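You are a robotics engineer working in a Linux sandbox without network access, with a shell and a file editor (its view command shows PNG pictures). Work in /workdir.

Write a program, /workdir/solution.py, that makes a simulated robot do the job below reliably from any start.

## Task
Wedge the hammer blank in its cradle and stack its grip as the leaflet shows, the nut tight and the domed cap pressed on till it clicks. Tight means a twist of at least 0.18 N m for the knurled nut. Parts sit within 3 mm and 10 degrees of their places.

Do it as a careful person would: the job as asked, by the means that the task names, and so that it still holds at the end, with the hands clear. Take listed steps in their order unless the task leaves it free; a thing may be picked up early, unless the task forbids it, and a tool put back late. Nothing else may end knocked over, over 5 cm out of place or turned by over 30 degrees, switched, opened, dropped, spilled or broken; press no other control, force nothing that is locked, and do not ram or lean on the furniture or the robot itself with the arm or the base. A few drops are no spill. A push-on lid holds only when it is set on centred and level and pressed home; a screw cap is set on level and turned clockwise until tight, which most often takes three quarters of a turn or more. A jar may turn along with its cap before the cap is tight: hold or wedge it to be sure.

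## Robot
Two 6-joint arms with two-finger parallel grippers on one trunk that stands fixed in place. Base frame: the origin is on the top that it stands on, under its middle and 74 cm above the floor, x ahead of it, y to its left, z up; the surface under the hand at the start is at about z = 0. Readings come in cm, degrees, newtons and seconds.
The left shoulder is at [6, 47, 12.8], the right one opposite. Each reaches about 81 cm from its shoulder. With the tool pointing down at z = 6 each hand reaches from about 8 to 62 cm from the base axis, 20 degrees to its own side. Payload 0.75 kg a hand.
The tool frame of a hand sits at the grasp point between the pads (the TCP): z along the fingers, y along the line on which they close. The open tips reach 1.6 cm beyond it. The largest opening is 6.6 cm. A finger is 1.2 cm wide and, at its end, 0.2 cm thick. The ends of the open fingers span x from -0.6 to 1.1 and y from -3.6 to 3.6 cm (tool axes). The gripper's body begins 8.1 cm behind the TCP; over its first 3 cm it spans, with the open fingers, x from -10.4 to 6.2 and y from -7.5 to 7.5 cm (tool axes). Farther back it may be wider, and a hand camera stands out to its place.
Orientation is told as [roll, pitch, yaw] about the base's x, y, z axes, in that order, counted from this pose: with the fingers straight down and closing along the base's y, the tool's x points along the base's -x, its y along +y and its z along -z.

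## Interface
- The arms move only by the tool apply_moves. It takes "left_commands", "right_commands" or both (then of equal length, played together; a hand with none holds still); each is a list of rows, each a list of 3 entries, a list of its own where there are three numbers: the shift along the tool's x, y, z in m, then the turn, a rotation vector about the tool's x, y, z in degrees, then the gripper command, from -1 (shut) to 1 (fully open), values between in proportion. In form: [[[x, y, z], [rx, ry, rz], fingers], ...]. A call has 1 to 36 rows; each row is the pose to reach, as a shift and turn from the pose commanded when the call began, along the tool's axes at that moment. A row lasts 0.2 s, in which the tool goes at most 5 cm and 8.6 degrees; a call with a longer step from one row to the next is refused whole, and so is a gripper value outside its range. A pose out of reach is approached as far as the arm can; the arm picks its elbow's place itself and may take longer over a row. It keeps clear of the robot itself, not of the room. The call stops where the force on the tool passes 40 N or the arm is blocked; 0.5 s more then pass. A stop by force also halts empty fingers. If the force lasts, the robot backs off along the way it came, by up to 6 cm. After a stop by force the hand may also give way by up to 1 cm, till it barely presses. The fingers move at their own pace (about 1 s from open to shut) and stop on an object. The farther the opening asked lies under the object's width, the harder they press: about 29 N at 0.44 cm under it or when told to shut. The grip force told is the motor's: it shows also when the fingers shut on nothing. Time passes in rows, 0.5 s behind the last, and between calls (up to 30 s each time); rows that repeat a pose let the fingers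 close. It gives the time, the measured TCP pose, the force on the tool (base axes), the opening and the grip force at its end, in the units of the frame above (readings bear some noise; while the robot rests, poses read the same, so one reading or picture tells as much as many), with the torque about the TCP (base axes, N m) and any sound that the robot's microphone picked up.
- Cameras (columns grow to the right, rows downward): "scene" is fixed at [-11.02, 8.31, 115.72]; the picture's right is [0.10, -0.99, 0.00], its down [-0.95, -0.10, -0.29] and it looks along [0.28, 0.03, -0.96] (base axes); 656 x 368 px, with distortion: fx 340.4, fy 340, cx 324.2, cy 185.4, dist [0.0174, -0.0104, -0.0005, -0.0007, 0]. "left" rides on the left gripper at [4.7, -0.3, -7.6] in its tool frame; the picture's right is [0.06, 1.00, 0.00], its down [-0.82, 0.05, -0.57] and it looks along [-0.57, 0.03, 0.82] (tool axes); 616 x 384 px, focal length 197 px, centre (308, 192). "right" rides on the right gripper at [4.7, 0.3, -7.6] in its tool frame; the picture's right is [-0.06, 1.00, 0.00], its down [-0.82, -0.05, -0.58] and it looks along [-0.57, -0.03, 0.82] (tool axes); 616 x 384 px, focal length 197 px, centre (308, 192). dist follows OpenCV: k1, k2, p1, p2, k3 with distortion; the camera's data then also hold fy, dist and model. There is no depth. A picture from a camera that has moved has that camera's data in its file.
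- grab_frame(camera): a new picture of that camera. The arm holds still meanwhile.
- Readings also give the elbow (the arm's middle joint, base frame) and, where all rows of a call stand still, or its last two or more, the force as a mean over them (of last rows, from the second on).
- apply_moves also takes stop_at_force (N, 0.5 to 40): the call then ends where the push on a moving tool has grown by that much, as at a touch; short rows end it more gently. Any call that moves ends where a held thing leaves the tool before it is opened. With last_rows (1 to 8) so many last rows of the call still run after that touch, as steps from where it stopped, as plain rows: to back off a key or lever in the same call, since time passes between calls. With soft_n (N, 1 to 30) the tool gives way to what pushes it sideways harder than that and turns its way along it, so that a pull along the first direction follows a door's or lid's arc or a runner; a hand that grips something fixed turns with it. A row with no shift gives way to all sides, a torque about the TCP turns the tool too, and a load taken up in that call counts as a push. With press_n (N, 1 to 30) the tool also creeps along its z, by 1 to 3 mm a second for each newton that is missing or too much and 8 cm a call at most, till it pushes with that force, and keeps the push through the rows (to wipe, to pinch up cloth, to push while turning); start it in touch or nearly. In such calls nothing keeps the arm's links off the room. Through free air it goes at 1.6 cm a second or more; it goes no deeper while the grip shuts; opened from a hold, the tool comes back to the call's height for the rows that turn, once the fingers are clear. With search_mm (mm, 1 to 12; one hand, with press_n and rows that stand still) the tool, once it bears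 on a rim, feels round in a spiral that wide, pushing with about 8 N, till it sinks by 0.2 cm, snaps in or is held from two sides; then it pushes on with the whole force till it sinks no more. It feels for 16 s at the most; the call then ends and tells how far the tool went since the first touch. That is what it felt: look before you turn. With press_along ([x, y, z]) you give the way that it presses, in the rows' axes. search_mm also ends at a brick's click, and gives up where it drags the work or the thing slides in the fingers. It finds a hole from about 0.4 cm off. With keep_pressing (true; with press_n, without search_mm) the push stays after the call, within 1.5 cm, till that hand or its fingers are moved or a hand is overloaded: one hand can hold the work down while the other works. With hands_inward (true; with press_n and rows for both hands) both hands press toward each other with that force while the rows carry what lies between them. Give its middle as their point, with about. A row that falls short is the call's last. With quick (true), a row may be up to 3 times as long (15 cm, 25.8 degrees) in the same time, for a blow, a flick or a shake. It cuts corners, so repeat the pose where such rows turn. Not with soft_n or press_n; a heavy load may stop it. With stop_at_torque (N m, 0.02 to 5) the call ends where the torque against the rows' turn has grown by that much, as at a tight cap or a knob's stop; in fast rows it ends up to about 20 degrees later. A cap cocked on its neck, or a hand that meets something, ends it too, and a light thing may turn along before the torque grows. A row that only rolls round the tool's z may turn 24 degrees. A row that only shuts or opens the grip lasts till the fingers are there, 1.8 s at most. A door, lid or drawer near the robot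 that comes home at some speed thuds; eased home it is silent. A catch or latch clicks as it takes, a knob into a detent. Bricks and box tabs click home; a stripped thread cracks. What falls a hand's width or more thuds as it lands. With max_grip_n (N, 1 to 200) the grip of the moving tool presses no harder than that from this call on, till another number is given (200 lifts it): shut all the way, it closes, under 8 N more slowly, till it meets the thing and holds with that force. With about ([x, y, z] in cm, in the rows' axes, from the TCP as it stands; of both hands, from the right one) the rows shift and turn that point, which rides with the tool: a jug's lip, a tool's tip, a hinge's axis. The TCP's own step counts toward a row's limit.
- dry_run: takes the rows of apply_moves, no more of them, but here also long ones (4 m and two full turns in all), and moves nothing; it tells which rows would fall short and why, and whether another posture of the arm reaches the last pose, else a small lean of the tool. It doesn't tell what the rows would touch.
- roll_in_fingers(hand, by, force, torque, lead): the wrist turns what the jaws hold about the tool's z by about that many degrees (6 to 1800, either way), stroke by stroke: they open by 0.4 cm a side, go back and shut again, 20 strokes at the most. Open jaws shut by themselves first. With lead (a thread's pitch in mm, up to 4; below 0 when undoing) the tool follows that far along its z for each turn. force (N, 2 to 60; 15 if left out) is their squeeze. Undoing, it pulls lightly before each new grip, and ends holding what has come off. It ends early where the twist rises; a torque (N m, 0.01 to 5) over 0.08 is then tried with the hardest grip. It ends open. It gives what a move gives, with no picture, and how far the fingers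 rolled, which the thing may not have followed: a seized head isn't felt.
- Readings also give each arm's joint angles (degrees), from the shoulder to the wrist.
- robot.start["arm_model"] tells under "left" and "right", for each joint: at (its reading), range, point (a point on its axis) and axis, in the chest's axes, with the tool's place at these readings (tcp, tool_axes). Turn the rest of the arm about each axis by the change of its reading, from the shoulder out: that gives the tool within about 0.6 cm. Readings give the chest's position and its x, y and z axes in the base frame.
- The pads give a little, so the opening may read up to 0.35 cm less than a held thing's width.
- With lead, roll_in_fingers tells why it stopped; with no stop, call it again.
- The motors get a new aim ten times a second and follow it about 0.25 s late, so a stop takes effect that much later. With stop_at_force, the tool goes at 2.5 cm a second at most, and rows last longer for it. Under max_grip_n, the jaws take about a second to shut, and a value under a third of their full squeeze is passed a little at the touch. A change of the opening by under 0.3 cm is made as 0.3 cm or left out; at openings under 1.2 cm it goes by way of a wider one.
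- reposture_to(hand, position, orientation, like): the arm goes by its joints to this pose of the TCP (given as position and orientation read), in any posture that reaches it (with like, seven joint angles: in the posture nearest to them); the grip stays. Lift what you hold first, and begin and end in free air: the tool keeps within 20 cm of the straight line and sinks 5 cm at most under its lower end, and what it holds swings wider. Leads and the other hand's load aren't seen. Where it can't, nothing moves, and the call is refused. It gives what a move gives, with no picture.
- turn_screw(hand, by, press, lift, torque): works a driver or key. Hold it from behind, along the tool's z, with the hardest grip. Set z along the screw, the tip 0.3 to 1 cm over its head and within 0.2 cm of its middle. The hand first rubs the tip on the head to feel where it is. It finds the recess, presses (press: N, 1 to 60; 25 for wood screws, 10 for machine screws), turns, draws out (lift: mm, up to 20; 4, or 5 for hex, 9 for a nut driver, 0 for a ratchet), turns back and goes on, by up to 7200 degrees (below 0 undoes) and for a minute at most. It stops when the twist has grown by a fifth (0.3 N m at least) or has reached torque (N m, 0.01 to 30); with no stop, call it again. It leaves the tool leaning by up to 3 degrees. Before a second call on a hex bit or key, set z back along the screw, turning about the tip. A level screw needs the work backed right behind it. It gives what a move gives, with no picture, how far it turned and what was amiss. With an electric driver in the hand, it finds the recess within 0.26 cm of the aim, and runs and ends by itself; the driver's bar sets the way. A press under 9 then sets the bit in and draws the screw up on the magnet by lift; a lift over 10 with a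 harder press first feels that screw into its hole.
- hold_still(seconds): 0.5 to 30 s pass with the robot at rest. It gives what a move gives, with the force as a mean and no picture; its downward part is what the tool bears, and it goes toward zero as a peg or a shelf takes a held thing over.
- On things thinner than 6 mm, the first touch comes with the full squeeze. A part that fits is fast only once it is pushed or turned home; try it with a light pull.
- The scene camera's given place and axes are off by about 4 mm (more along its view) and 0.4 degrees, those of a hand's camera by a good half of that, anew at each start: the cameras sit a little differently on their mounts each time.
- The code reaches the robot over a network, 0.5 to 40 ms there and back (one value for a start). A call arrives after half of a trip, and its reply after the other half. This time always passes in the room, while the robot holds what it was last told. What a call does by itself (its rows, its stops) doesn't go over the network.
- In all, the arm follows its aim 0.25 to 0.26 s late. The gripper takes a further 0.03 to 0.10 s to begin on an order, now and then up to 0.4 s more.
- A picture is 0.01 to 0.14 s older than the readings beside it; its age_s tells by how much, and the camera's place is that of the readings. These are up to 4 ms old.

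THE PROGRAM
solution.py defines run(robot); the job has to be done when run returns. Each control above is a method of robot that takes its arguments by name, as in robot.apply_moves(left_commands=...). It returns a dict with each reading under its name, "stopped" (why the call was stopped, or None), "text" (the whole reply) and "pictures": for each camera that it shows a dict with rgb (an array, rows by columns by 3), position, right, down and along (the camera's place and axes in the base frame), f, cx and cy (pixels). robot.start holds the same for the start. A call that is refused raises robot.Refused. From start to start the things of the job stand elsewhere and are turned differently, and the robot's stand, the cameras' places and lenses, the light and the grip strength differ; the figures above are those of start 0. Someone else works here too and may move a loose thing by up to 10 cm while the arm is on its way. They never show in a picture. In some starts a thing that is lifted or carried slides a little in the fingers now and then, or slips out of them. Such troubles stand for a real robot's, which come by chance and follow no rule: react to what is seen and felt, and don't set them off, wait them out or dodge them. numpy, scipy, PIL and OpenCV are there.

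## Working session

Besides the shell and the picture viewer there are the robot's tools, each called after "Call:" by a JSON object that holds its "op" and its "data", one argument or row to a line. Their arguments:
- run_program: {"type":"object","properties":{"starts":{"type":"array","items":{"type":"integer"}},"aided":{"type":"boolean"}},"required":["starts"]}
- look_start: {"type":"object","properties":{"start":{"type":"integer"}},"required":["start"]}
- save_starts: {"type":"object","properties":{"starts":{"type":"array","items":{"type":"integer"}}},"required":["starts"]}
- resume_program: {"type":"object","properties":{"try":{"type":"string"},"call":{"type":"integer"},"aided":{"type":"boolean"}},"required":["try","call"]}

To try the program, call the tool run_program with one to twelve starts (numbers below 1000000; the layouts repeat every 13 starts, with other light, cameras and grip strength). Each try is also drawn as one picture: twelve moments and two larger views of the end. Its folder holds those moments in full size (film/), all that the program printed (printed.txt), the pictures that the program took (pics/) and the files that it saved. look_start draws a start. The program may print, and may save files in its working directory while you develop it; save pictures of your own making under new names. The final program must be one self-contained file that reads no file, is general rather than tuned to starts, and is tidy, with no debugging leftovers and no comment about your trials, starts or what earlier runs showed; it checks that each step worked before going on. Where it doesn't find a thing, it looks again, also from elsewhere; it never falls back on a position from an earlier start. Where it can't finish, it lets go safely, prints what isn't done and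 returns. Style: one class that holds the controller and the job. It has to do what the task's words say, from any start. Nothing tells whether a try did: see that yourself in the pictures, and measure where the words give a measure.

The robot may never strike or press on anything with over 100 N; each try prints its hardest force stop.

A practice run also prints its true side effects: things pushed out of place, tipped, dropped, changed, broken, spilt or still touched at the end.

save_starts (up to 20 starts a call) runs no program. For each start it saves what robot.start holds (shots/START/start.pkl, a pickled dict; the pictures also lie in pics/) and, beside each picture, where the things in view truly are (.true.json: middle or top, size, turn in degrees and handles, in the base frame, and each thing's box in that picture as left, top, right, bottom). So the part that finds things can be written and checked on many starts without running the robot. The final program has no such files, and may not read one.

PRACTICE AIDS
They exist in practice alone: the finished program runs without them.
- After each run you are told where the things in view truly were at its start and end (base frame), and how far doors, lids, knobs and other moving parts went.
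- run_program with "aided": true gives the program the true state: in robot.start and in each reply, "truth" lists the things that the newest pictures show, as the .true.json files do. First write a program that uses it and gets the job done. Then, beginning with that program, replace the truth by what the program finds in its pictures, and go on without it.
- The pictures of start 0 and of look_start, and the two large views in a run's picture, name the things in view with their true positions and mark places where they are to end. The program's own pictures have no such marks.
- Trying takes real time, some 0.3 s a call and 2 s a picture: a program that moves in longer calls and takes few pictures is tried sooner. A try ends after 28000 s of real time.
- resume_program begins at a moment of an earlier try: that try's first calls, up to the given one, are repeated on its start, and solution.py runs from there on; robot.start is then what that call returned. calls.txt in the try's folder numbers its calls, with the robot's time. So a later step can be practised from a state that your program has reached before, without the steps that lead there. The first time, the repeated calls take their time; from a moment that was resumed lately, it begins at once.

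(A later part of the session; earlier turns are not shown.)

```bash
cd /workdir; cat dev/src/e_motion.py dev/src/f_plan.py
```

```text
    # ------------------------------------------------------------ clearance

    def arm_balls(self, hand, postures):
        """The tool poses, and balls that cover the arm's links."""
        T, (crank, elbow, wrist) = forward(hand, postures + self.errors[hand][:6])
        links = [a + (b - a) * share for a, b, shares in ((SHOULDER[hand], crank, (0.4, 0.6, 0.8, 1)),
                                                          (elbow, wrist, np.linspace(0, 1, 7))) for share in shares]
        return self.base_error(hand, self.errors[hand]) @ T, np.stack(links, 1)

    def room(self, hand, postures, opening, load=None, ignore=None, alone=False):
        """The spare clearance of arm, hand and load at each posture, up to 3 cm; below zero where it must not go.

        Alone means that the other arm will have gone home by then.
        """
        postures = np.atleast_2d(postures)
        T, balls = self.arm_balls(hand, postures)
        finger = FINGER.cloud + [0, opening / 2, 0]
        gripper = np.r_[BODY.cloud, finger, finger * [1, -1, 1]]
        carried = np.zeros((0, 3)) if load is None else apply(load.pose, load.model.cloud)
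        points = np.concatenate([balls, apply(T, np.r_[gripper, carried])], 1)
        pad = np.repeat([4.5, 0.5, 0, 0], [balls.shape[1], len(BODY.cloud), 2 * len(finger), len(carried)])

        x, y, z = np.moveaxis(points, 2, 0)
        foot = np.maximum(np.hypot(x - SHOULDER[hand][0], y - SHOULDER[hand][1]) - 10.5, z - 3)
        fixed = np.min([z + 0.1, foot, from_post(points), 59.5 - abs(y), np.maximum(43 - x, np.minimum(z - 11, 54 - x))], axis=0)
        spare = np.minimum((fixed - pad).min(1), from_own_arm(hand, postures, gripper).min(1) - 0.6).clip(None, 3)

        other = HANDS[hand == "left"]
        U, others = self.arm_balls(other, (backward(other, HOME[other]) if alone else self.joints(other))[None])
        others = np.r_[others[0], apply(U[0], [(0, 0, -2), (0, 0, -14), (-6, 0, -10), (0, 4, -8), (0, -4, -8)])]
        spare = np.minimum(spare, (np.linalg.norm(points[:, ::3, None] - others, axis=3).min(2) - pad[::3]).min(1) - 8)

        for thing in self.things:
            if thing.holder is not None or thing is ignore:
                continue
            model, to_thing = thing.model, inverse(thing.pose)
            margin = 0.6 if thing.kind in CARDS else 0.05 if thing.placed else 0.2
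            inside = apply(to_thing, points)
            near = (abs(inside - model.middle) - model.size / 2).max(2) - pad < 3 + margin
            if near.any():
                gap = np.full(near.shape, 9.0)
                gap[near] = depth_in(model.solids, inside[near])
                spare = np.minimum(spare, (gap - pad).min(1) - margin)
                if thing.kind == "blank":
                    tang = (apply(thing.pose, model.cloud) - T[:, None, :3, 3]) @ T[:, :3, :3]
                    spare = np.minimum(spare, depth_in(BODY.solids, tang).min(1) - 0.5)
                    tang[..., 1] = abs(tang[..., 1]) - opening / 2
                    spare = np.minimum(spare, depth_in(FINGER.solids, tang).min(1) - margin)
        return spare

    def held(self, hand):
        return next((thing for thing in self.things if thing.holder == hand), None)

    def stages(self, hand, start, end, stride):
        """Postures from one to another, so close that no part of the hand goes farther than the stride between two."""
        T = forward(hand, np.linspace(start, end, 9))[0]
        way = np.linalg.norm(np.diff(apply(T, [(0, 0, 5), (-8, 0, -9), (0, 7, -9), (0, -7, -9)]), axis=0), axis=2).max() * 8
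        return np.linspace(start, end, int(way / stride) + 2)

    def route(self, hand, goal):
        """Postures to pass on a clear way to the goal, or None. Only near its ends may the way be tight."""
        start, load = self.joints(hand), self.held(hand)
        opening = max(self.opening(hand), self.jaws[hand])
        tight = np.clip(self.room(hand, np.array([start, goal]), opening, load), [-2.5, -0.6], 0.6)
        if joint_slack(goal).min() < -5 * DEG:
            return None

        def roomy(postures, spare):
            return list(postures[(self.room(hand, postures, opening, load) > spare) & (joint_slack(postures).min(1) > 0)])

        def clear(a, b):
            way = self.stages(hand, a, b, 1.5)
            places = forward(hand, np.r_[[start, goal], way])[0][:, :3, 3]
            needed = np.min([tight[k] + 0.2 * np.linalg.norm(places[2:] - places[k], axis=1) for k in (0, 1)], axis=0)
            return (self.room(hand, way, opening, load) >= np.minimum(needed - 0.15, 1.5)).all()

        def ways_off(posture):
            T = self.tool(hand, posture)
            home = (SHOULDER[hand] - T[:3, 3]) * [1, 1, 0]
            home /= np.linalg.norm(home)
            shifts = [np.array([0, 0, up]) + back for back in (0, -6 * T[:3, 2], 7 * home, 14 * home) for up in (0, 4, 9, 15, 21)]
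            return roomy(np.array([self.posture(hand, shifted(T, shift)) for shift in shifts[1:]]), 1)

        if clear(start, goal):
            return [goal]
        nodes = [start, goal] + ways_off(start) + ways_off(goal) + [self.posture(hand, HOME[hand])]
        aloft = [np.r_[waist, nodes[-1][1:3], posture[3:]] for waist in (nodes[-1][0], start[0], goal[0]) for posture in (start, goal)]
        nodes += roomy(np.array(aloft), 1.5)
        passable = cache(lambda i, k: clear(nodes[i], nodes[k]))
        for _ in range(6):
            way = shortest_way(np.array(nodes) * [50, 45, 35, 15, 20, 8], passable)
            if way:
                return [nodes[k] for k in way[1:]]
            extra = np.array(nodes)[self.random.integers(len(nodes), size=60)] + self.random.normal(0, 12 * DEG, (60, 6))
            nodes += roomy(extra, 1.5)[:12]
        return None

    # ------------------------------------------------------------ moving

    def guess_command(self, hand):
        """Work out the pose that the arm aims at from where it rests, when that is not known from its rows."""
        self.command[hand] = forward(hand, self.joints(hand) + SAG)[0]
        self.lead[hand] = np.array([SAG - PLAY, SAG + PLAY])

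    def rows(self, hand, aims):
        steps = [offset(self.command[hand], T) for T in aims]
        return {hand + "_commands": [[(step[:3] / 100).tolist(), (step[3:] / DEG).tolist(), 2 * self.jaws[hand] / OPEN - 1] for step in steps]}

    def send(self, hand, aims, **options):
        """Play commanded poses as rows; False where a stop that was asked for ended them."""
        shortfalls = 0
        while aims:
            batch, aims = aims[:36], aims[36:]
            try:
                self.reply = self.robot.apply_moves(**self.rows(hand, batch), **options)
            except self.robot.Refused as refusal:
                self.guess_command(hand)
                raise Setback(f"a move of the {hand} arm was refused ({refusal})") from refusal
            self.command[hand], stop = batch[-1], self.reply["stopped"]
            if self.reply.get("heard"):
                self.note("HEARD", self.reply["heard"])
            self.clicked |= self.todo == ["cap"] and any(sound in str(self.reply.get("heard")) for sound in ("snap", "click"))
            if stop:
                self.note("STOP", stop)
                self.command[hand], self.lead[hand] = self.read_pose(hand), np.array([SAG - PLAY, SAG + PLAY])
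                if "left the tool" in stop and self.held(hand) is None:
                    gaps = [np.linalg.norm(offset(self.command[hand], T) * (1, 1, 1, 20, 20, 20)) for T in batch]
                    aims = batch[np.argmin(gaps) + 1:] + aims
                elif "by the amount asked" in stop:
                    return False
                else:
                    raise Setback(f"the {hand} arm was {stop}")
            elif short := re.search(r"out of reach.*?row (\d+)", self.reply["text"]):
                self.note("SHORT", short[1], len(batch))
                self.guess_command(hand)
                aims, shortfalls = batch[int(short[1]):] + aims, shortfalls + 1
                if not aims or shortfalls > 3:
                    raise Setback(f"the {hand} arm does not reach its aim")
        return True

    def drive(self, hand, postures, free=True):
        """Lead the arm through postures, aiming ahead of each joint by as much as friction holds it back.

        In free air, what a joint misses at the end teaches how far to aim ahead next time.
        """
        start, lead = self.joints(hand), self.lead[hand]
        centre, half = lead.mean(0), (lead[1] - lead[0]) / 2
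        direction, mark, aims = np.zeros(6), start, []
        for posture in postures:
            moves = abs(posture - mark) > 0.012 * DEG
            direction, mark = np.where(moves, np.sign(posture - mark), direction), np.where(moves, posture, mark)
            aims.append(posture + centre + direction * half)
        aims += [aims[-1], postures[-1] + centre]
        self.send(hand, list(forward(hand, np.array(aims))[0]))
        if free:
            missed = (postures[-1] - self.joints(hand)) * abs(direction)
            if abs(postures[-1] - start).max() > 3 * DEG:
                lead += missed
            else:
                stuck = abs(self.joints(hand) - start) < 0.3 * abs(postures[-1] - start)
                lead += (np.array([[-1], [1]]) == direction) * (missed + stuck * direction * 0.15 * PLAY)
            half = np.clip((lead[1] - lead[0]) / 2, 0.4 * PLAY, 2 * PLAY)
            self.lead[hand] = lead.mean(0) + np.array([-half, half])

    def pass_through(self, hand, way):
        """Go from posture to posture, more slowly with the heavy blank."""
        load, postures = self.held(hand), []
        pace = 0.6 if load is not None and load.kind == "blank" else 1
        self.came[hand] = [self.joints(hand), *way]
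        for start, end in zip(self.came[hand], way):
            fine = forward(hand, np.linspace(start, end, 9))[0]
            steps = np.array([offset(A, B) for A, B in zip(fine, fine[1:])])
            rows = 8 / pace * max(np.linalg.norm(steps[:, :3], axis=1).max() / 3.3, np.linalg.norm(steps[:, 3:], axis=1).max() / (6 * DEG))
            postures += list(start + np.outer(eased(rows), end - start))
        self.drive(hand, postures)
        if np.linalg.norm(self.tool(hand)[:3, 3] - self.tool(hand, way[-1])[:3, 3]) > 2.5:
            self.guess_command(hand)
            raise Setback(f"the {hand} arm fell short of its aim")

    def retrace(self, hand):
        """Go back the way the hand came, till there is room around it."""
        way = [self.joints(hand), *self.came[hand][::-1]]
        for leg in range(1, len(way)):
            stages = self.stages(hand, way[leg - 1], way[leg], 1.5)
            roomy = self.room(hand, stages, self.opening(hand), self.held(hand)) > 1.5
            if roomy.any():
                return self.pass_through(hand, [*way[1:leg], stages[roomy.argmax()]])

    def travel(self, hand, T):
        """Bring the tool to a pose by a clear way."""
        way = self.route(hand, self.posture(hand, T))
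        if way is None:
            self.retrace(hand)
            way = self.route(hand, self.posture(hand, T))
        if way is None:
            raise Setback(f"the {hand} arm has no clear way")
        self.pass_through(hand, way)

    def way_in(self, hand, T, distance):
        """A way to so far behind a tool pose that the robot itself finds clear up to that pose, or None."""
        way = self.route(hand, self.posture(hand, backed(T, distance)))
        if way is None:
            return None
        marks = [self.joints(hand), *way, self.posture(hand, raised(T, -0.2))]
        postures = np.concatenate([np.linspace(a, b, 36 // len(marks) + 1)[1:] for a, b in zip(marks, marks[1:])])
        try:
            return None if "short" in self.robot.dry_run(**self.rows(hand, forward(hand, postures)[0]))["text"] else way
        except self.robot.Refused:
            return way

    def slide(self, hand, *poses, stride=1.0, free=True):
        """Bring the tool through poses along straight lines, by at most the stride in a row."""
        postures = []
        for start, end in zip((self.tool(hand),) + poses, poses):
            step = offset(start, end)
            rows = max(np.linalg.norm(step[:3]) / stride, np.linalg.norm(step[3:]) / (4 * DEG))
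            postures += [self.posture(hand, between(start, end, share)) for share in eased(rows)]
        self.drive(hand, postures, free)

    def withdraw(self, hand):
        """Lift the hand straight up, as far as it can go toward the height at which it passes over everything."""
        T, load = self.tool(hand), self.held(hand)
        heights = np.arange(0, max(HOME[hand][2, 3] - 2 - T[2, 3], 0) + 0.5)
        postures = np.array([self.posture(hand, raised(T, height)) for height in heights])
        spare, slack = self.room(hand, postures, self.opening(hand), load), joint_slack(postures).min(1)
        height = np.argmin([*((spare > min(spare[0], 0) - 0.5) & (slack > min(slack[0], 0) - 2 * DEG)), False]) - 1
        if height > 0:
            self.slide(hand, raised(T, height), stride=2)

    def settle(self, hand, T, tolerance, point=(0, 0, 1), tries=8):
        """Correct the tool's pose in free air till a point that rides with it is within a tolerance ahead, sideways and up."""
        along = about_z(heading(T))
        for attempt in range(tries + 1):
            now = self.tool(hand)
            miss = (apply(T, point) - apply(now, point)) @ along
            self.note("settle", miss, np.linalg.norm(offset(now, T)[3:]) / DEG, (self.posture(hand, T) - self.joints(hand)) / DEG)
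            if (abs(miss) < tolerance).all() and np.linalg.norm(offset(now, T)[3:]) < 0.8 * DEG:
                return True
            if attempt < tries:
                self.slide(hand, T)
        return False

    def roll(self, hand, angle, stride=22, **options):
        """Turn the wrist's last joint to an angle, by at most the stride in a row (degrees)."""
        turn = angle - self.joints(hand)[5] / DEG
        shares = [*eased(abs(turn) / stride), 1, 1]
        return self.send(hand, [self.command[hand] @ pose(yaw=turn * DEG * share) for share in shares], **options)

    def set_jaws(self, hand, opening):
        self.jaws[hand] = min(opening, OPEN)
        self.send(hand, [self.command[hand]] * 2)

    # ------------------------------------------------------------ choosing hand and grasp

    def seat(self, kind):
        """Where the next part belongs."""
        if kind in ("blank", "wedge"):
            return self.the("cradle").pose @ pose((0, NOTCH_Y * (kind == "wedge"), FLOOR_Z))
        return self.the("blank").pose @ pose((0, 0, stack_height(self.stack)))

    def berths(self, thing):
        """Poses in which the thing's trip may end, and how far above them it has to come down from."""
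        if thing.kind in ("blank", "wedge"):
            return same_poses(thing.kind, self.seat(thing.kind)), 3.5
        height = max(stack_height(self.stack), DROP_Z)
        return same_poses(thing.kind, self.the("blank").pose @ pose((0, 0, height))), STUD_Z + 1.5 - height

    def strain(self, hand, T, rise, opening, ignore=None, off=raised):
        """How awkward it is to come to a tool pose and go off again so far; infinite where it cannot be done."""
        postures = np.array([self.posture(hand, off(T, distance)) for distance in np.linspace(0, rise, 4)])
        slack = joint_slack(postures).min(0)
        if slack.min() < 0 or abs(np.diff(postures, axis=0)).max() > 30 * DEG:
            return np.inf
        spare = self.room(hand, postures, opening, ignore=ignore, alone=True)
        squeeze = max(-spare.min(), 0.4 - spare[-1], 0)
        if squeeze > 0.5:
            return np.inf
        failures = sum(hand == other and abs(posture - postures[0]).max() < 8 * DEG for other, posture in self.tried)
        return ((np.clip(1 - slack / (20 * DEG), 0, 1) ** 2).sum() + np.clip(1 - spare.min() / 0.3, 0, 1) * 0.3
                + (3 - spare[-1]) * 0.15 + 0.4 * failures + (squeeze > 0) + 8 * squeeze)

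    def take_strain(self, hand, thing, T, grasp):
        return self.strain(hand, T @ grasp.pose, grasp.rise, grasp.opening, thing, backed)

    def ways_to_take(self, thing, starts, choice):
        """Hands and grasps that can take the thing from where it lies, with their strain."""
        ways = []
        for hand, start, grasp in product(HANDS, starts, choice):
            strain = self.take_strain(hand, thing, start, grasp)
            if np.isfinite(strain):
                ways.append(SimpleNamespace(hand=hand, grasp=grasp, start=start, strain=strain + grasp.strain))
        return sorted(ways, key=lambda way: way.strain)

    def ways_to_fit(self, thing):
        """Hands and grasps that can bring the thing to its berth, with their strain."""
        ways, (berths, rise) = [], self.berths(thing)
        for hand, berth in product(HANDS, berths):
            for grasp in grasps(thing.kind):
                strain = self.strain(hand, berth @ grasp.pose, rise, grasp.release, thing)
                if thing.kind not in ("blank", "wedge") and np.isfinite(strain):
                    strain += self.strain(hand, raised(berth @ pose(PEEK), rise) @ grasp.pose, 0, grasp.width, thing)
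                if np.isfinite(strain):
                    ways.append(SimpleNamespace(hand=hand, grasp=grasp, berth=berth, strain=strain + grasp.strain))
        return sorted(ways, key=lambda way: way.strain)

    def bench_room(self, thing, spots):
        """How far places on the bench are from its edges and from whatever else stands on it."""
        room = np.min([depth_in(STAND, spots), spots[:, 0] + 6, 55 - abs(spots[:, 1])], axis=0)
        for other in self.things:
            if other is not thing and other.holder is None:
                room = np.minimum(room, depth_in(other.model.solids, apply(inverse(other.pose), spots)))
        return room

    def free_spots(self, thing):
        """Places on the bench where the thing can be set down with room for the fingers, nearest the cradle first."""
        spots = np.array(list(product(np.arange(4, 29, 3.0), np.arange(-33, 34, 3.0), [0.5])))
        spots = spots[(self.bench_room(thing, spots) > thing.model.size[0] / 2 + 2.5) & (np.hypot(spots[:, 0], spots[:, 1]) > 12)]
        return spots[np.argsort(np.linalg.norm(spots - self.the("cradle").pose[:3, 3], axis=1))] * [1, 1, 0]

    def direct_trips(self, thing, fits):
        """Trips to the berth with one grasp that suits both ends, the easiest first."""
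        trips = []
        for way, start in product(fits[:60], same_poses(thing.kind, thing.pose)):
            if (start @ way.grasp.pose)[2, 2] < -0.3:
                strain = self.take_strain(way.hand, thing, start, way.grasp)
                turn = np.linalg.norm(np.subtract(*(self.posture(way.hand, T @ way.grasp.pose) for T in (start, way.berth))))
                trips.append(SimpleNamespace(hand=way.hand, grasp=way.grasp, start=start, end=way.berth, goal="berth",
                                             strain=way.strain + strain + 0.1 * turn))
        return sorted((trip for trip in trips if np.isfinite(trip.strain)), key=lambda trip: trip.strain)

    def detours(self, thing, fits, takes):
        """Trips to a spot on the bench from which one grasp suits the rest of the way, the easiest to begin first."""
        rests = []
        for way, spot, turn in product(fits[:4] if takes else [], self.free_spots(thing)[::2][:40], (0, -30, 30)):
            rest = pose(spot, yaw=heading(way.berth) + turn * DEG)
            strain = way.strain + self.take_strain(way.hand, thing, rest, way.grasp)
            rests += [(strain, end) for end in same_poses(thing.kind, rest)[::6 if thing.kind in ROUND else 1]]
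        rests = sorted(rests, key=lambda rest: rest[0])[:160]
        for way in takes:
            strains = [strain + 0.3 * self.strain(way.hand, end @ way.grasp.pose, 4, way.grasp.release, thing) for strain, end in rests]
            if np.isfinite(min(strains, default=np.inf)):
                yield SimpleNamespace(**vars(way), end=rests[np.argmin(strains)][1], goal="bench")

    def drags(self, thing):
        """Trips on which the shut fingertips draw a ring a few centimetres to where it has more room."""
        ways, trips = self.ways_to_take(thing, [thing.pose], hooks(thing.kind))[:40], []
        for shift in about_z(np.arange(0, 360, 20) * DEG)[..., 0]:
            room = self.bench_room(thing, thing.pose[:3, 3] * (1, 1, 0) + (0, 0, 0.5) + np.outer(np.arange(DRAG + 1), shift))
            end = shifted(thing.pose, DRAG * shift)
            gain = 0.4 * min(room[-1], 6) - 0.06 * np.hypot(end[0, 3] - 18, max(abs(end[1, 3]) - 20, 0))
            for way in ways if room.min() > min(room[0], 2) - 0.15 and room[-1] > 2 else []:
                strain = self.strain(way.hand, way.start @ way.grasp.pose, DRAG, 0, thing, lambda T, far: shifted(T, far * shift))
                trips.append(SimpleNamespace(hand=way.hand, grasp=way.grasp, start=way.start, end=end, goal="room",
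                                             strain=way.strain + strain - gain))
        return sorted((trip for trip in trips if np.isfinite(trip.strain)), key=lambda trip: trip.strain)

    def trips(self, thing):
        """The trips that bring a thing on: to its berth if that is easy, else by way of the bench, else out of a tight corner."""
        fits = self.ways_to_fit(thing)
        direct = self.direct_trips(thing, fits)
        easy = sum(trip.strain < (6 if thing.rested else 3) for trip in direct)
        yield from direct[:easy][:12]
        takes = self.ways_to_take(thing, same_poses(thing.kind, thing.pose), grasps(thing.kind, True))[:40]
        roomy = sum(way.strain < 3 for way in takes)
        yield from self.detours(thing, fits, takes[:roomy])
        if thing.kind in RINGS:
            yield from self.drags(thing)[:12]
        yield from self.detours(thing, fits, takes[roomy:])
        yield from direct[easy:][:12]

    def plan_trip(self, thing):
        """The first of a thing's trips to whose beginning the hand has a way."""
        for trip in self.trips(thing):
            self.make_way(trip.hand)
            if self.jaws[trip.hand] != trip.grasp.opening:
                self.set_jaws(trip.hand, trip.grasp.opening)
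            trip.way = self.way_in(trip.hand, trip.start @ trip.grasp.pose, trip.grasp.rise)
            if trip.way:
                return trip
        raise Setback(f"no grasp brings the {thing.kind} to its place")
```

```bash
cd /workdir; cat dev/src/g_handle.py dev/src/h_job.py
```

```text
    # ------------------------------------------------------------ taking and setting down

    def check(self, hand, *wanted):
        """Take a picture and correct the filter by what it shows near by; the view, if the wanted things are in it."""
        view = self.look(hand)
        found = all([self.follow(view, thing) for thing in wanted])
        eye = self.camera(view)[:3, 3]
        for thing in self.things:
            loose = thing.kind in self.todo and thing.holder is None and not thing.placed
            if thing not in wanted and (thing.kind == "cradle" or loose and np.linalg.norm(thing.pose[:3, 3] - eye) < 25):
                self.observe(view, thing, 0.6)
        return view, found

    def recognise(self, view, thing):
        """Whether a close view bears out what kind of small part a thing is."""
        self.things.remove(thing)
        merits, _ = self.rate([view], thing.pose[:3, 3] * (1, 1, 0))
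        self.things.append(thing)
        own = merits[KINDS.index(thing.kind)]
        self.note("recognise", thing.kind, own, merits)
        return own > max(merits[KINDS.index(kind)] for kind in self.todo if kind != "blank") - 1.5

    def approach(self, thing, trip):
        """Bring the hand to its grasp, looking twice on the last stretch."""
        hand, grasp = trip.hand, trip.grasp
        self.put(thing, trip.start, lying(0.3, 5))
        self.pass_through(hand, trip.way)
        for left in (1.4, 0):
            view, found = self.check(hand, thing)
            if not found or left and thing.kind in KINDS and not self.recognise(view, thing):
                self.close_views.append(view)
                raise Setback(f"the {thing.kind} is not where it was")
            self.slide(hand, backed(thing.pose @ grasp.pose, left))
            self.settle(hand, backed(thing.pose @ grasp.pose, left), (0.15, 0.15, 0.3 if left else 0.06), tries=2)
        self.close_views = []

    def drag(self, thing, trip):
        """Press the fingertips lightly into a ring's hole and draw it along."""
        pressed = raised(thing.pose @ trip.grasp.pose, -0.55)
        self.slide(trip.hand, pressed, shifted(pressed, trip.end[:3, 3] - trip.start[:3, 3]), stride=0.4, free=False)
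        self.put(thing, trip.end, lying(1, 30))
        self.slide(trip.hand, backed(self.tool(trip.hand), 3))
        raise Setback(f"the {thing.kind} had to be drawn clear first")

    def take(self, thing, trip):
        """Close the fingers on a thing and lift it."""
        hand, grasp = trip.hand, trip.grasp
        self.set_jaws(hand, 0)
        self.note("width", thing.kind, self.opening(hand), grasp.width)
        if not (SHAPES[thing.kind].size[1] if thing.kind in GRIP else grasp.width) - 0.45 < self.opening(hand) < grasp.width + 0.25:
            self.set_jaws(hand, grasp.opening)
            raise Setback(f"the fingers did not close on the {thing.kind}")
        inside = inverse(self.tool(hand)) @ thing.pose
        pinched = apply(inside @ grasp.pose, (0, 0, 1.1))
        self.put(thing, shifted(inside, (0, -pinched[1], 0)), doubt(0.2, 0.1, 0.15, 2, 3, 3), hand)
        self.slide(hand, raised(backed(self.tool(hand), 3), 0.7))
        if not self.check(hand, thing)[1]:
            raise Setback(f"the {thing.kind} is not in the fingers")

    def make_way(self, hand):
        """Send the other arm home."""
        other = HANDS[hand == "left"]
        if np.linalg.norm(self.tool(other)[:3, 3] - HOME[other][:3, 3]) > 3:
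            self.travel(other, HOME[other])

    def carrying(self, thing, T):
        """The tool pose that gives a held thing a pose."""
        return T @ inverse(thing.pose)

    def let_go(self, thing, T, spread):
        hand = thing.holder
        self.put(thing, T, spread)
        thing.placed = T[2, 3] > 0
        self.set_jaws(hand, self.opening(hand) + 0.15 + release(thing.kind))

    def set_down(self, thing, T):
        """Set a held thing on the bench."""
        hand = thing.holder
        self.travel(hand, self.carrying(thing, raised(T, 3)))
        self.check(hand, thing)
        self.slide(hand, self.carrying(thing, raised(T, 0.5)))
        self.slide(hand, self.carrying(thing, raised(T, -0.05)), stride=0.3, free=False)
        self.let_go(thing, level(self.where(thing)), lying(0.3, 4))
        thing.rested = True
        self.slide(hand, raised(self.tool(hand), 6.5 if thing.kind == "blank" else 3.5))

    def empty_hand(self, hand):
        """Set aside what the hand still holds, and open it."""
        thing = self.held(hand)
        if thing is not None:
            self.set_jaws(hand, 0)
        if thing is not None and self.opening(hand) < 0.3:
            self.forget(thing)
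        elif thing is not None:
            self.withdraw(hand)
            self.check(hand, thing)
            spots = self.free_spots(thing)
            spots = spots[np.argsort(np.linalg.norm(spots - (20, 20 * SIDE[hand], 0), axis=1))][:20]
            rests = [pose(spot, yaw=yaw * DEG) for spot, yaw in product(spots, range(0, 360, 30))]
            strains = [self.strain(hand, self.carrying(thing, raised(T, 0.2)), 3.5, self.opening(hand) + 0.7) for T in rests]
            if not np.isfinite(min(strains, default=np.inf)):
                raise Setback(f"there is no place to set the {thing.kind} down")
            self.set_down(thing, rests[np.argmin(strains)])
        if self.jaws[hand] == 0 and self.opening(hand) > 0.3:
            self.set_jaws(hand, self.opening(hand) + 0.85)

    # ------------------------------------------------------------ fitting the parts

    def check_pair(self, thing, base):
        """Look how a held thing and its counterpart stand to each other."""
        self.loosen(base, doubt(0.04, 0.04, 0.02, 0.1, 0.1, 0.3) if base.kind == "blank" else lying(0.05, 0.1))
        self.loosen(thing, doubt(0.1, 0.03, 0.1, 0.5, 1.5, 1))
        if not self.check(thing.holder, thing, base)[1]:
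            raise Setback(f"the {thing.kind} or the {base.kind} is not as expected")

    def enter(self, thing, base, mouth, depth, slack, rub):
        """Lower a held thing so far past the mouth of its counterpart, rubbing it round lightly where it bears on the rim."""
        hand = thing.holder

        def tool_at(*place):
            return self.carrying(thing, base.pose @ mouth @ pose(place))

        def reached():
            return offset(base.pose @ mouth, self.where(thing))[:3]

        for _ in range(8):
            self.slide(hand, tool_at(0, 0, 0.4))
            self.check_pair(thing, base)
            self.settle(hand, tool_at(0, 0, 0.3), (*slack, 0.2), thing.pose[:3, 3], tries=3)
            self.note("ready", reached())
            self.slide(hand, tool_at(0, 0, -0.55), stride=0.3, free=False)
            x, y, z = reached()
            self.note("down", reached())
            if z > -0.33:
                shares = np.linspace(0, 1, 22)
                angles = np.arctan2(-y, -x) + 4 * np.pi * shares
                circle = np.c_[np.cos(angles), np.sin(angles)] * rub * np.minimum(1, 4 * np.minimum(shares + 0.1, 1 - shares))[:, None]
                self.drive(hand, [self.posture(hand, tool_at(a - 0.7 * x, b, -0.5 - 0.15 * share))
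                                  for (a, b), share in zip(circle, shares)], False)
                self.note("rubbed", reached())
            if reached()[2] < -0.2:
                self.slide(hand, tool_at(0, 0, -depth), stride=0.3, free=False)
                self.note("deep", reached())
                if reached()[2] < 0.35 - depth:
                    return
        raise Setback(f"the {thing.kind} does not go onto the {base.kind}")

    def lower(self, thing, T):
        """Lower a held thing toward a pose, and tell how far above it it stays."""
        self.slide(thing.holder, self.carrying(thing, T), stride=0.7, free=False)
        self.note("lowered", self.where(thing)[2, 3] - T[2, 3])
        return self.where(thing)[2, 3] - T[2, 3]

    def fit_blank(self, blank, berth):
        """One corner of the head dips into the pocket and slides against its walls; then the blank is set upright."""
        hand, cradle = blank.holder, self.the("cradle")
        turn = pose(yaw=heading(inverse(cradle.pose) @ berth))
        end = np.sign(turn[0, 0])
        corner = np.array([4.25 * end, -1.3, 0])

        def tool_at(x, y, z, roll, pitch):
            lean = nudge(doubt(x * end, y, RIM_Z + z, roll, pitch * end, 0))
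            return self.carrying(blank, cradle.pose @ pose(corner) @ lean @ pose(-corner) @ turn)

        self.travel(hand, tool_at(-0.25, 0.25, 1.3, 8, 3.5))
        for _ in range(5):
            self.check_pair(blank, cradle)
            self.settle(hand, tool_at(-0.25, 0.25, 0.3, 8, 3.5), 0.15, apply(blank.pose @ inverse(turn), corner), tries=4)
            self.slide(hand, tool_at(-0.25, 0.25, -0.28, 8, 3.5), tool_at(0.2, -0.2, -0.3, 8, 3.5),
                       tool_at(0.22, -0.25, -0.55, 4, 3), tool_at(0.25, -0.22, -1.2, 1, 2), stride=0.25, free=False)
            self.check_pair(blank, cradle)
            self.note("blank in", offset(cradle.pose @ turn, self.where(blank)) * [1, 1, 1, 57, 57, 57])
            if self.where(blank)[2, 3] < RIM_Z - 0.5:
                break
            self.slide(hand, tool_at(0, 0, 0.3, 1, 1), tool_at(-0.25, 0.25, 1.3, 8, 3.5), stride=0.5)
        else:
            raise Setback("the head does not go into the pocket")
        seat = self.seat("blank") @ turn
        if self.lower(blank, raised(seat, -0.3)) > 1:
            raise Setback("the head sticks in the pocket")
        self.let_go(blank, seat, doubt(0.07, 0.07, 0.02, 0.1, 0.1, 0.4))
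        self.slide(hand, raised(self.tool(hand), 6.5), stride=1.5)

    def fit_wedge(self, wedge, berth):
        """Push the wedge down its notch to the floor."""
        hand, cradle = wedge.holder, self.the("cradle")
        mouth = pose((0, NOTCH_Y, RIM_Z), yaw=heading(inverse(cradle.pose) @ berth))
        self.travel(hand, self.carrying(wedge, raised(cradle.pose @ mouth, 1.5)))
        self.enter(wedge, cradle, mouth, 0.65, (0.1, 0.1), (0.25, 0.25))
        seat = raised(cradle.pose @ mouth, FLOOR_Z - RIM_Z)
        if self.lower(wedge, raised(seat, -1.2)) > 1.5:
            raise Setback("the wedge sticks in its notch")
        self.slide(hand, self.tool(hand), free=False)
        self.let_go(wedge, seat, doubt(0.07, 0.07, 0.1, 1, 1, 1))
        self.slide(hand, backed(self.tool(hand), 3.5))

    def over_stud(self, thing, berth, slack, rub):
        """Slip a held thing over the tip of the stud, and tell its seat on the stack."""
        hand, blank = thing.holder, self.the("blank")
        turn = pose(yaw=heading(inverse(blank.pose) @ berth))
        mouth = raised(turn, STUD_Z)
        self.travel(hand, self.carrying(thing, raised(blank.pose @ mouth @ pose(PEEK), 1.5)))
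        self.check_pair(thing, blank)
        lowest = raised(blank.pose @ turn, max(stack_height(self.stack), DROP_Z) + 0.3)
        if self.room(hand, self.posture(hand, self.carrying(thing, lowest)), self.opening(hand))[0] < -0.3:
            raise Setback(f"the {thing.kind} has slid too far in the fingers")
        self.enter(thing, blank, mouth, 0.75 if thing.kind == "cap" else 1, slack, rub)
        return self.seat(thing.kind) @ turn

    def fit_ring(self, ring, berth):
        hand = ring.holder
        seat = self.over_stud(ring, berth, (0.2, 0.08), (0.1, 0.42))
        goal = raised(seat, max(0.1, DROP_Z - stack_height(self.stack)))
        left = self.lower(ring, goal)
        for extra in (0.5, 1.1):
            if left > 0.25:
                left = self.lower(ring, raised(goal, -extra)) - extra
        if left > np.clip(TANG_Z + FLOOR_Z - goal[2, 3] - 0.5, 0.4, 1.5):
            raise Setback(f"the {ring.kind} sticks on the tang")
        self.let_go(ring, seat, doubt(0.07, 0.05, 0.1, 1, 1, 3))
        self.slide(hand, raised(self.tool(hand), STUD_Z + FLOOR_Z + 1.8 - self.tool(hand)[2, 3]), stride=2)

    def fit_nut(self, nut, berth):
        """Set the nut on its thread and start it."""
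        hand = nut.holder
        seat = self.over_stud(nut, berth, (0.08, 0.08), (0.28, 0.38))
        if self.lower(nut, raised(seat, THREAD - 0.35)) > 0.9:
            raise Setback("the nut sticks on the stud")
        self.roll(hand, min(self.joints(hand)[5] / DEG + 120, STROKE), stop_at_torque=0.12)
        self.let_go(nut, raised(seat, THREAD), doubt(0.04, 0.04, 0.1, 0.5, 0.5, 1))

    def fit_cap(self, cap, berth):
        """Set the cap on the stud and push, a little harder each time, till it clicks."""
        hand = cap.holder
        seat = self.over_stud(cap, berth, (0.07, 0.07), (0.28, 0.38))
        for depth in (0.6, 1.3, 1.8, 2.3):
            self.lower(cap, raised(seat, -depth))
            if self.clicked:
                break
        self.slide(hand, self.tool(hand), free=False)
        self.let_go(cap, raised(seat, 0.2), doubt(0.05, 0.05, 0.15, 1, 1, 1))
        self.slide(hand, raised(self.tool(hand), 3))

    # ------------------------------------------------------------ making the parts fast

    def come_over(self, thing):
        """Bring a hand over a placed thing, unless one is there already, and tell which."""
        hand = min(HANDS, key=lambda hand: np.linalg.norm(self.tool(hand)[:3, 3] - thing.pose[:3, 3]))
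        if np.linalg.norm(self.tool(hand)[:2, 3] - thing.pose[:2, 3]) < 8:
            return hand
        ways = self.ways_to_fit(thing)
        if not ways:
            raise Setback(f"no hand reaches the {thing.kind}")
        way = ways[0]
        T = way.berth @ way.grasp.pose
        self.make_way(way.hand)
        self.jaws[way.hand] = way.grasp.release
        self.travel(way.hand, raised(T, 3.5 if thing.kind == "wedge" else STUD_Z + FLOOR_Z + 3 - T[2, 3]))
        return way.hand

    def grip_nut(self, hand, nut, angle):
        """Turn the open hand back to an angle, take the nut about its axis and tell how far it still has to run."""
        self.roll(hand, angle)
        self.loosen(self.the("blank"), doubt(0.04, 0.04, 0.02, 0.1, 0.1, 0.3))
        self.loosen(nut, doubt(0.04, 0.04, 0.1, 0.1, 0.1, 1))
        if not self.check(hand, nut)[1]:
            raise Setback("the nut is not on the stud")
        seat = self.seat("nut")
        height = np.clip(nut.pose[2, 3] - seat[2, 3], 0, THREAD)
        self.settle(hand, aim((*nut.pose[:2, 3], seat[2, 3] + height + 1.72), heading(self.tool(hand)) / DEG + 180),
                    (0.1, 0.12, 0.12), tries=3)
        self.set_jaws(hand, 0)
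        if abs(self.opening(hand) - 2.55) > 0.25:
            raise Setback("the fingers did not close on the nut")
        return height

    def tighten(self, hand, nut):
        """Run the nut down in long strokes; then tighten it in short ones, so that it cannot roll out of the pads."""
        for _ in range(16):
            height = self.grip_nut(hand, nut, -STROKE)
            free = self.roll(hand, STROKE, stop_at_torque=0.1)
            self.note("stroke", height, free, self.reply[hand + "_moment"][2], self.joints(hand)[5] / DEG, self.true("nut"))
            nut.pose = raised(nut.pose, -PITCH * STROKE / 180 * free)
            self.set_jaws(hand, 3.5)
            if not free and height < 0.3:
                break
        else:
            raise Setback("the nut does not run down")
        stops = 0
        for twist in (0.23, 0.23, 0.23, 0.23, 0.21, 0.21, 0.2, 0.2):
            self.grip_nut(hand, nut, -20)
            stops += not self.roll(hand, 20, 8, stop_at_torque=twist)
            self.note("twist", twist, stops, self.joints(hand)[5] / DEG, self.true("nut"))
            self.set_jaws(hand, 3.5)
            if stops == 2:
                break
        self.slide(hand, raised(self.tool(hand), 3.5))
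        if not stops:
            raise Setback("the nut does not get tight")

    def press(self, hand, cap):
        """Press the cap home with the shut fingertips."""
        def tips_at(height):
            return aim(raised(cap.pose, SHAPES["cap"].size[2] + 1.6 + height)[:3, 3], heading(self.tool(hand)) / DEG + 180)

        self.slide(hand, tips_at(1.5))
        self.confirm(hand, cap)
        self.set_jaws(hand, 0)
        self.settle(hand, tips_at(0.4), (0.1, 0.08, 0.2))
        for depth in (1.5, 2.3, 3):
            self.slide(hand, tips_at(-depth), stride=0.5, free=False)
            if self.clicked:
                break
        self.slide(hand, tips_at(0), tips_at(1.5), free=False)
        self.set_jaws(hand, 3.5)
        if not self.clicked:
            raise Setback("the cap does not click")

    def confirm(self, hand, thing):
        """See that a placed thing sits where it belongs."""
        found = self.check(hand, thing)[1]
        miss = offset(self.seat(thing.kind), thing.pose)[:3]
        self.note("confirm", thing.kind, found, miss, self.true(thing.kind))
        if not found or np.linalg.norm(miss) > 0.6:
            raise Setback(f"the {thing.kind} is not in its place")

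    # ------------------------------------------------------------ the whole job

    def bring(self, thing):
        """Carry a part to its place, by way of the bench where no one grasp suits both ends."""
        for _ in range(4):
            trip = self.plan_trip(thing)
            self.note("trip", thing.kind, trip.hand, trip.goal, trip.strain)
            try:
                self.approach(thing, trip)
                (self.drag if trip.goal == "room" else self.take)(thing, trip)
                if trip.goal == "berth":
                    return getattr(self, "fit_ring" if thing.kind in GRIP else "fit_" + thing.kind)(thing, trip.end)
                self.set_down(thing, trip.end)
            except Setback:
                self.tried += [(trip.hand, self.posture(trip.hand, T @ trip.grasp.pose)) for T in (trip.start, trip.end)]
                raise
        raise Setback(f"the {thing.kind} gets no nearer to its place")

    def step(self):
        """Fit the next part, make it fast and see that it sits."""
        kind, base = self.todo[0], self.the("blank")
        thing = max((thing for thing in self.things if thing.kind == kind), default=None,
                    key=lambda thing: (thing.placed, -np.linalg.norm(thing.pose[:3, 3] - self.seat(kind)[:3, 3])))
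        if thing is None:
            raise Setback(f"the {kind} was not found")
        if not thing.placed:
            self.bring(thing)
        hand = self.come_over(thing)
        if kind == "nut":
            self.tighten(hand, thing)
        elif kind == "cap" and not self.clicked:
            self.press(hand, thing)
        self.confirm(hand, thing)
        if kind in RINGS:
            self.stack += (kind,)
            base.model = blank(self.stack)
            self.forget(thing)
        self.todo.pop(0)
        self.tried = []

    def run(self):
        setbacks, surveyed = 0, False
        while self.todo and setbacks < PATIENCE:
            try:
                if not surveyed:
                    for hand in HANDS:
                        self.empty_hand(hand)
                    self.survey()
                self.step()
                setbacks, surveyed = 0, True
            except Setback as setback:
                print(f"Setback: {setback}.")
                self.note("SETBACK", setback)
                setbacks, surveyed = setbacks + 1, False
        self.retire()
        print("Not done: fitting " + ", ".join(self.todo) + "." if self.todo else "The hammer is done.")

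    def retire(self):
        """Let go and take both hands clear."""
        for hand in HANDS:
            try:
                self.empty_hand(hand)
                self.withdraw(hand)
                self.travel(hand, HOME[hand])
            except Setback as setback:
                print(f"The {hand} hand stays where it is: {setback}.")

    def note(self, *what):
        pass

    def note_found(self):
        pass
```

```bash
cd /workdir; cat dev/devbase.py dev/harness.py dev/e23.py dev/state.py dev/offline.py dev/viz.py dev/pics.py dev/one.py; ls runs | tail -20; ls runs/039*|head -40
```

```text
import pickle, base64, zlib, copy
np.set_printoptions(precision=2,suppress=True,linewidth=200)
NAME={'forged hammer blank':'blank','oak wedge':'wedge','brass guard':'guard','horn spacer':'horn','fiber spacer':'fiber','leather washer':'leather','bone ring':'bone','steel pommel':'pommel','knurled nut':'nut','domed cap':'cap','leaflet':'leaflet','grip chart':'chart'}
def truth_pose(t):
    k=NAME[t['name']]; c=np.array(t['centre'],float); y=t['yaw']*DEG
    if k in CARDS: return pose((c[0],c[1],0),yaw=y+np.pi/2)@pose((-9.65,0,0))
    return pose((c[0],c[1],0),yaw=y)
class DevBase(HammerJob):
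    base_call=0
    def ncall(s): return len(s.robot.log)-1+s.base_call
    def note(s,*w):
        with open('notes.txt','a') as f: print(s.ncall(),'%.0fs'%s.reply['time'],*[('%.2f'%x if isinstance(x,float) else x) for x in w],file=f)
    def note_fit(s,v,t,f):
        s.note('  fit',t.kind,*(('none',) if f is None else (float(f.match),f.count,'%.0f'%f.surprise,f.moved[:3],f.moved[3:]/DEG)))
    def state(s):
        return dict(errors=copy.deepcopy(s.errors),things=[(t.kind,t.pose.copy(),t.holder,t.placed) for t in s.things],stack=s.stack,command=dict(s.command),lead=copy.deepcopy(s.lead),mount=s.mount)
    def checkpoint(s,name):
        d={k:v for k,v in s.__dict__.items() if k not in('robot','reply','views','close_views','survey','left0')}; d['close_views']=[]; d['things']=[dict(t.__dict__,model=None) for t in s.things]; d['base_call']=s.ncall()
        pickle.dump(d,open(f'cp_{name}_{s.ncall()}.pkl','wb')); s.note('CHECKPOINT',name)
    def restore(s,blob):
        s.came={h:[] for h in HANDS}; s.__dict__.update(pickle.loads(zlib.decompress(base64.b64decode(blob)))); D=s.things; s.things=[]
        for d in D:
            t=Thing(d['kind'],d['pose']); t.__dict__.update(d,model=blank(s.stack) if t.kind=='blank' else t.model); s.things.append(t)
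    def __init__(s,robot):
        if CHECKPOINT: s.robot=robot; s.reply=robot.start; s.restore(CHECKPOINT)
        else: super().__init__(robot)
    def truths(s):
        T={}
        for n,kw,o,ex in s.robot.log:
            for t in o.get('truth') or []: T[(t['name'],tuple(np.round(t['centre'])))]=t
        return list(T.values())
    def note_found(s):
        s.note('FOUND',' '.join('%s%s(%.1f,%.1f)'%(t.kind,'*'*int(t.placed),*t.pose[:2,3]) for t in s.things), 'MISSING', len(s.todo)-sum(t.kind in s.todo for t in s.things))
    def step(s):
        s.checkpoint('%02d%s'%(15-len(s.todo),s.todo[0])); super().step()
    def true(s,kind):
        o=next(o for n,kw,o,ex in s.robot.log[::-1] if n=='grab_frame')
        return [(t['centre'],t.get('yaw'),t['size']) for t in o.get('truth') or [] if NAME.get(t['name'])==kind]
    def extra(s):
        return [l for l in s.reply['text'].split('\n') if not l.startswith(('left_','right_','chest','time','truth','left joints','right joints'))]


# ---- development harness (not part of the final program) ----
import pickle as _pk, traceback as _tb, time as _tm
class _Rec:
    def __init__(s, robot):
        s._r = robot; s.start = robot.start; s.Refused = robot.Refused; s.log = [('start', {}, s._pack(robot.start), {})]; s.job = None
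    def _pack(s, o):
        d = dict(o)
        d['pictures'] = {c: dict(p, rgb=cv2.imencode('.png', p['rgb'])[1]) for c, p in o.get('pictures', {}).items()}
        return d
    def __getattr__(s, name):
        def call(**kw):
            extra = s.job.state() if s.job is not None and hasattr(s.job, 'state') else {}
            try:
                o = getattr(s._r, name)(**kw)
            except s.Refused as e:
                s.log.append((name, kw, {'refused': str(e)}, extra)); print('REFUSED', name, e); raise
            s.log.append((name, kw, s._pack(o), extra))
            return o
        return call
def run(robot):
    rec = _Rec(robot); t = _tm.time()
    try:
        rec.job = Dev(rec); rec.job.main()
    except Exception:
        open('notes.txt','a').write('CRASH '+_tb.format_exc()); print('CRASH',_tb.format_exc().split('\n')[-2])
    finally:
        print('calls', len(rec.log) - 1, 'real', round(_tm.time() - t), 'cpu', round(_tm.process_time()))
        _pk.dump(rec.log, open('log.pkl', 'wb'))
class Dev(DevBase):
    drop=None
    def rows(s,hand,aims):
        r=super().rows(hand,aims)
        if s.drop is not None:
            k=int(s.drop*len(aims)); s.note('DROPPING',s.held(hand).kind,k,len(aims))
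            for row in r[hand+'_commands'][k:]: row[2]=2*(s.opening(hand)+1)/OPEN-1
            s.drop=None
        return r
    def main(s):
        R=np.random.default_rng(int(abs(s.robot.start['left_position'][0])*1000+s.robot.start['pictures']['left']['rgb'].sum()%1000))
        s.survey(); s.step()
        for th in [t for k in KINDS for t in s.things if t.kind==k]:
            try:
                trip=s.plan_trip(th)
                if trip.goal=='room': continue
                s.approach(th,trip); s.take(th,trip); h=trip.hand
                T=raised(trip.end,3) if trip.goal=='bench' or th.kind=='wedge' else raised(trip.end@pose(PEEK),STUD_Z+FLOOR_Z+1.5-trip.end[2,3])
                way=s.route(h,s.posture(h,s.carrying(th,T)))
                s.jaws[h]=0; s.drop=R.uniform(0,.95); s.pass_through(h,way); s.forget(th); s.set_jaws(h,4)
            except (Setback,TypeError) as e:
                s.note('SETBACK',e); s.drop=None
                for h in HANDS:
                    if s.held(h): s.forget(s.held(h))
                    try: s.set_jaws(h,5); s.withdraw(h)
                    except Setback: pass
        s.checkpoint('dropped')
        s.find_parts=lambda maps:(HammerJob.find_parts(s,maps),False)[1]
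        s.survey(); del s.find_parts; s.checkpoint('surveyed'); s.robot.grab_frame(camera='scene')
import sys;sys.path.insert(0,'/workdir/dev')
from viz import *
def job_at(run,call,base=0,L=None):
    L=L or load(run); i=call-base; ex=L[min(i+1,len(L)-1)][3]; rd=next(L[k][2] for k in range(i,-1,-1) if 'left_position' in L[k][2])
    class R: start=unpack(L[0][2])
    j=HammerJob.__new__(HammerJob); j.reply=rd; j.errors=ex['errors']; j.mount=ex['mount']; j.covariance=np.eye(36+6*len(ex['things']))*1e-6; j.last_look={h:np.zeros(6) for h in HANDS}
    j.random=np.random.default_rng(0); j.things=[]; j.stack=ex.get('stack',()); j.tried=[]; j.jaws={h:0 for h in HANDS}; j.lead=ex['lead']; j.command=ex['command']; j.todo=list(('blank',)+SMALL_PARTS)
    for n,(k,T,hd,b) in enumerate(ex['things']):
        t=Thing(k,T,36+6*n); t.holder,t.placed=hd,b; j.things.append(t)
        if k=='blank': t.model=blank(j.stack)
    return j
import sys;sys.path.insert(0,'/workdir/dev')
from viz import *
import pickle,json,glob,time
PX={0:((70,86),(281,87),(303,106),(401,130),(234,176)),1:((132,81),(342,78),(380,116),(480,109),(283,183)),2:((82,103),(293,95),(340,114),(439,128),(267,181)),3:((112,71),(328,73),(383,130),(473,90),(287,176)),4:((78,93),(288,89),(333,91),(428,65),(268,170)),5:((120,62),(330,97),(354,107),(448,139),(288,178)),6:((112,100),(320,122),(348,88),(445,110),(291,177)),7:((122,68),(333,85),(393,97),(487,63),(291,173)),8:((105,101),(315,106),(347,129),(447,126),(264,201)),9:((70,64),(283,66),(303,69),(404,64),(236,177)),10:((103,124),(313,122),(332,118),(432,123),(288,175)),11:((72,83),(284,62),(302,76),(403,65),(256,177)),12:((124,71),(336,73),(363,100),(460,120),(283,172))}
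def truth_pose(t):
    k=NAME[t['name']]; c=np.array(t['centre'],float); y=t['yaw']*DEG
    if k in CARDS: return pose((c[0],c[1],0),yaw=y+np.pi/2)@pose((-9.65,0,0))
    return pose((c[0],c[1],0),yaw=y)
def layout(s,cls=HammerJob):
    class R: start=pickle.load(open(f'/workdir/shots/{s}/start.pkl','rb'))
    j=cls(R); P=[55-np.array(p[::-1])/5 for p in PX[s%13]]
    for k,a,b in (('leaflet',P[0],P[1]),('chart',P[2],P[3])):
        d=a-b; j.add_thing(k,pose((*(a+b)/2,0),yaw=np.arctan2(d[1],d[0])-np.pi/2),lying(.1,1))
    j.add_thing('cradle',pose((P[4][0]-1.2,P[4][1],0),yaw=-np.pi/2),lying(.1,1))
    T={}
    for f in glob.glob(f'/workdir/shots/{s}/pics/*.true.json'):
        for t in json.load(open(f))['things']: T[(t['name'],tuple(t['centre']))]=t
    for t in T.values():
        if NAME.get(t['name']) not in (None,)+CARDS: j.add_thing(NAME[t['name']],truth_pose(t),lying(.1,1))
    return j
def setpose(j,h,T):
    j.reply=dict(j.reply); j.reply[h+'_position']=T[:3,3]; j.reply[h+'_orientation']=Rotation.from_matrix(T[:3,:3]@about_y(np.pi).T).as_euler('xyz',degrees=True)
def tilt(g): z=g.pose[:3,2]; x=g.pose[:3,0]; return round(np.degrees(np.arctan2(-x[2],-z[2])))
def stub(j):
    class R:
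        Refused=RuntimeError
        def dry_run(s,**k): return {'text':'ok'}
    j.robot=R()
    def sj(h,o): j.jaws[h]=o; j.reply=dict(j.reply); j.reply[h+'_grip_width']=o
    j.set_jaws=sj; j.make_way=lambda h: setpose(j,HANDS[h=='left'],HOME[HANDS[h=='left']])
    return j
import sys; sys.path.insert(0,'/workdir/dev')
from main import *
from logs import *
from mont import mont
np.set_printoptions(precision=2,suppress=True,linewidth=200)
NAME={'forged hammer blank':'blank','oak wedge':'wedge','brass guard':'guard','horn spacer':'horn','fiber spacer':'fiber','leather washer':'leather','bone ring':'bone','steel pommel':'pommel','knurled nut':'nut','domed cap':'cap','leaflet':'leaflet','grip chart':'chart'}
def overlay(job,view,sc=2,fing=False,gamma=.7):
    im=cv2.resize((255*(view.image[:,:,::-1]/255.)**gamma).astype(np.uint8),None,fx=sc,fy=sc,interpolation=cv2.INTER_CUBIC)
    for t in job.things:
        if t.holder not in (None,view.hand): continue
        seen=job.seen_pose(view,t); P,_=job.visible_edges(view,t,seen)
        for u in (project(view.lens,apply(seen,P))+.5)*sc-.5: cv2.circle(im,(int(round(u[0])),int(round(u[1]))),1 if sc>2.5 else 0,(0,255,255),-1)
    if fing:
        for p in view.fingers:
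            o=cv2.convexHull((project(view.lens,apply(inverse(job.camera_on_tool(view.hand)),p.corners))*sc).astype(np.int32)); cv2.polylines(im,[o],True,(0,0,255),1)
    return im[::-1,::-1].copy()
class Replay:
    def __init__(s,run): s.start=unpack(load(run)[0][2]); s.shots=shots(run)
    def grab_frame(s,camera): return {'pictures':{camera:s.now['pic']}}
    def view(s,job,d):
        s.now=d; job.reply=d['rd']; return job.look(d['cam'])
# usage: pics.py run cols scale crop(x0,x1,y0,y1|all) calls...   overlays the job's belief right after the picture
import sys;sys.path.insert(0,'/workdir/dev')
from viz import *
run,cols,sc,crop=sys.argv[1],int(sys.argv[2]),float(sys.argv[3]),sys.argv[4]
L=load(run); out=[]
import os,re
base=int(os.environ.get('BASE',0))
want=[]
for a in sys.argv[5:]:
    if '-' in a: p,q=map(int,a.split('-')); want+=[i for i in range(p,q+1) if i-base<len(L) and L[i-base][0]=='grab_frame']
    else: want.append(int(a))
for c in want:
    i=c-base; n,kw,o,ex=L[i]; h=kw['camera']; rd=next(L[k][2] for k in range(i,-1,-1) if 'left_position' in L[k][2])
    ex=L[min(i+1,len(L)-1)][3]
    j=HammerJob.__new__(HammerJob); j.reply=rd; j.errors=ex['errors']; j.mount=ex['mount']; j.covariance=np.zeros((36,36)); j.last_look={h:np.zeros(6)}
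    j.things=[SimpleNamespace(kind=k,pose=T,holder=hd,built=b,placed=b,model=blank(ex.get('stack',())) if k=='blank' else SHAPES[k]) for k,T,hd,b in ex['things']] if not os.environ.get('RAW') else []
    class R:
        @staticmethod
        def grab_frame(camera): return unpack(o)
    j.robot=R; im=overlay(j,HammerJob.look(j,h),sc)
    if crop!='all': x0,x1,y0,y1=[int(float(v)*sc) for v in crop.split(',')]; im=im[y0:y1,x0:x1].copy()
    cv2.putText(im,str(c),(3,16),0,.6,(0,255,0),2); out.append(im)
mont(out,'/workdir/tmp/a.png',cols,1)
class Dev(DevBase):
    def step(s):
        if len(s.todo)<s.left0: raise SystemError('enough')
        super().step()
    def main(s):
        s.left0=len(s.todo); survey=s.survey
        def once(): s.survey=survey
        s.survey=once
        try: s.run()
        except SystemError: pass
        s.note('END',s.todo); s.robot.grab_frame(camera='scene')
029_start42
029_start48
030_start41
030_start47
031_start47
032_start47
033_start50
034_start47
035_start50
036_start47
037_start50
038_start50
039_start65
039_start66
039_start67
039_start68
039_start69
039_start71
039_start73
039_start75
runs/039_start65:
calls.txt
cp_00blank_30.pkl
cp_dropped_261.pkl
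cp_surveyed_314.pkl
film
film.png
log.pkl
notes.txt
pics
printed.txt
solution.py

runs/039_start66:
calls.txt
cp_00blank_29.pkl
cp_dropped_264.pkl
cp_surveyed_317.pkl
film
film.png
log.pkl
notes.txt
pics
printed.txt
solution.py

runs/039_start67:
calls.txt
cp_00blank_29.pkl
cp_dropped_252.pkl
cp_surveyed_305.pkl
film
film.png
log.pkl
notes.txt
pics
printed.txt
solution.py

runs/039_start68:
```

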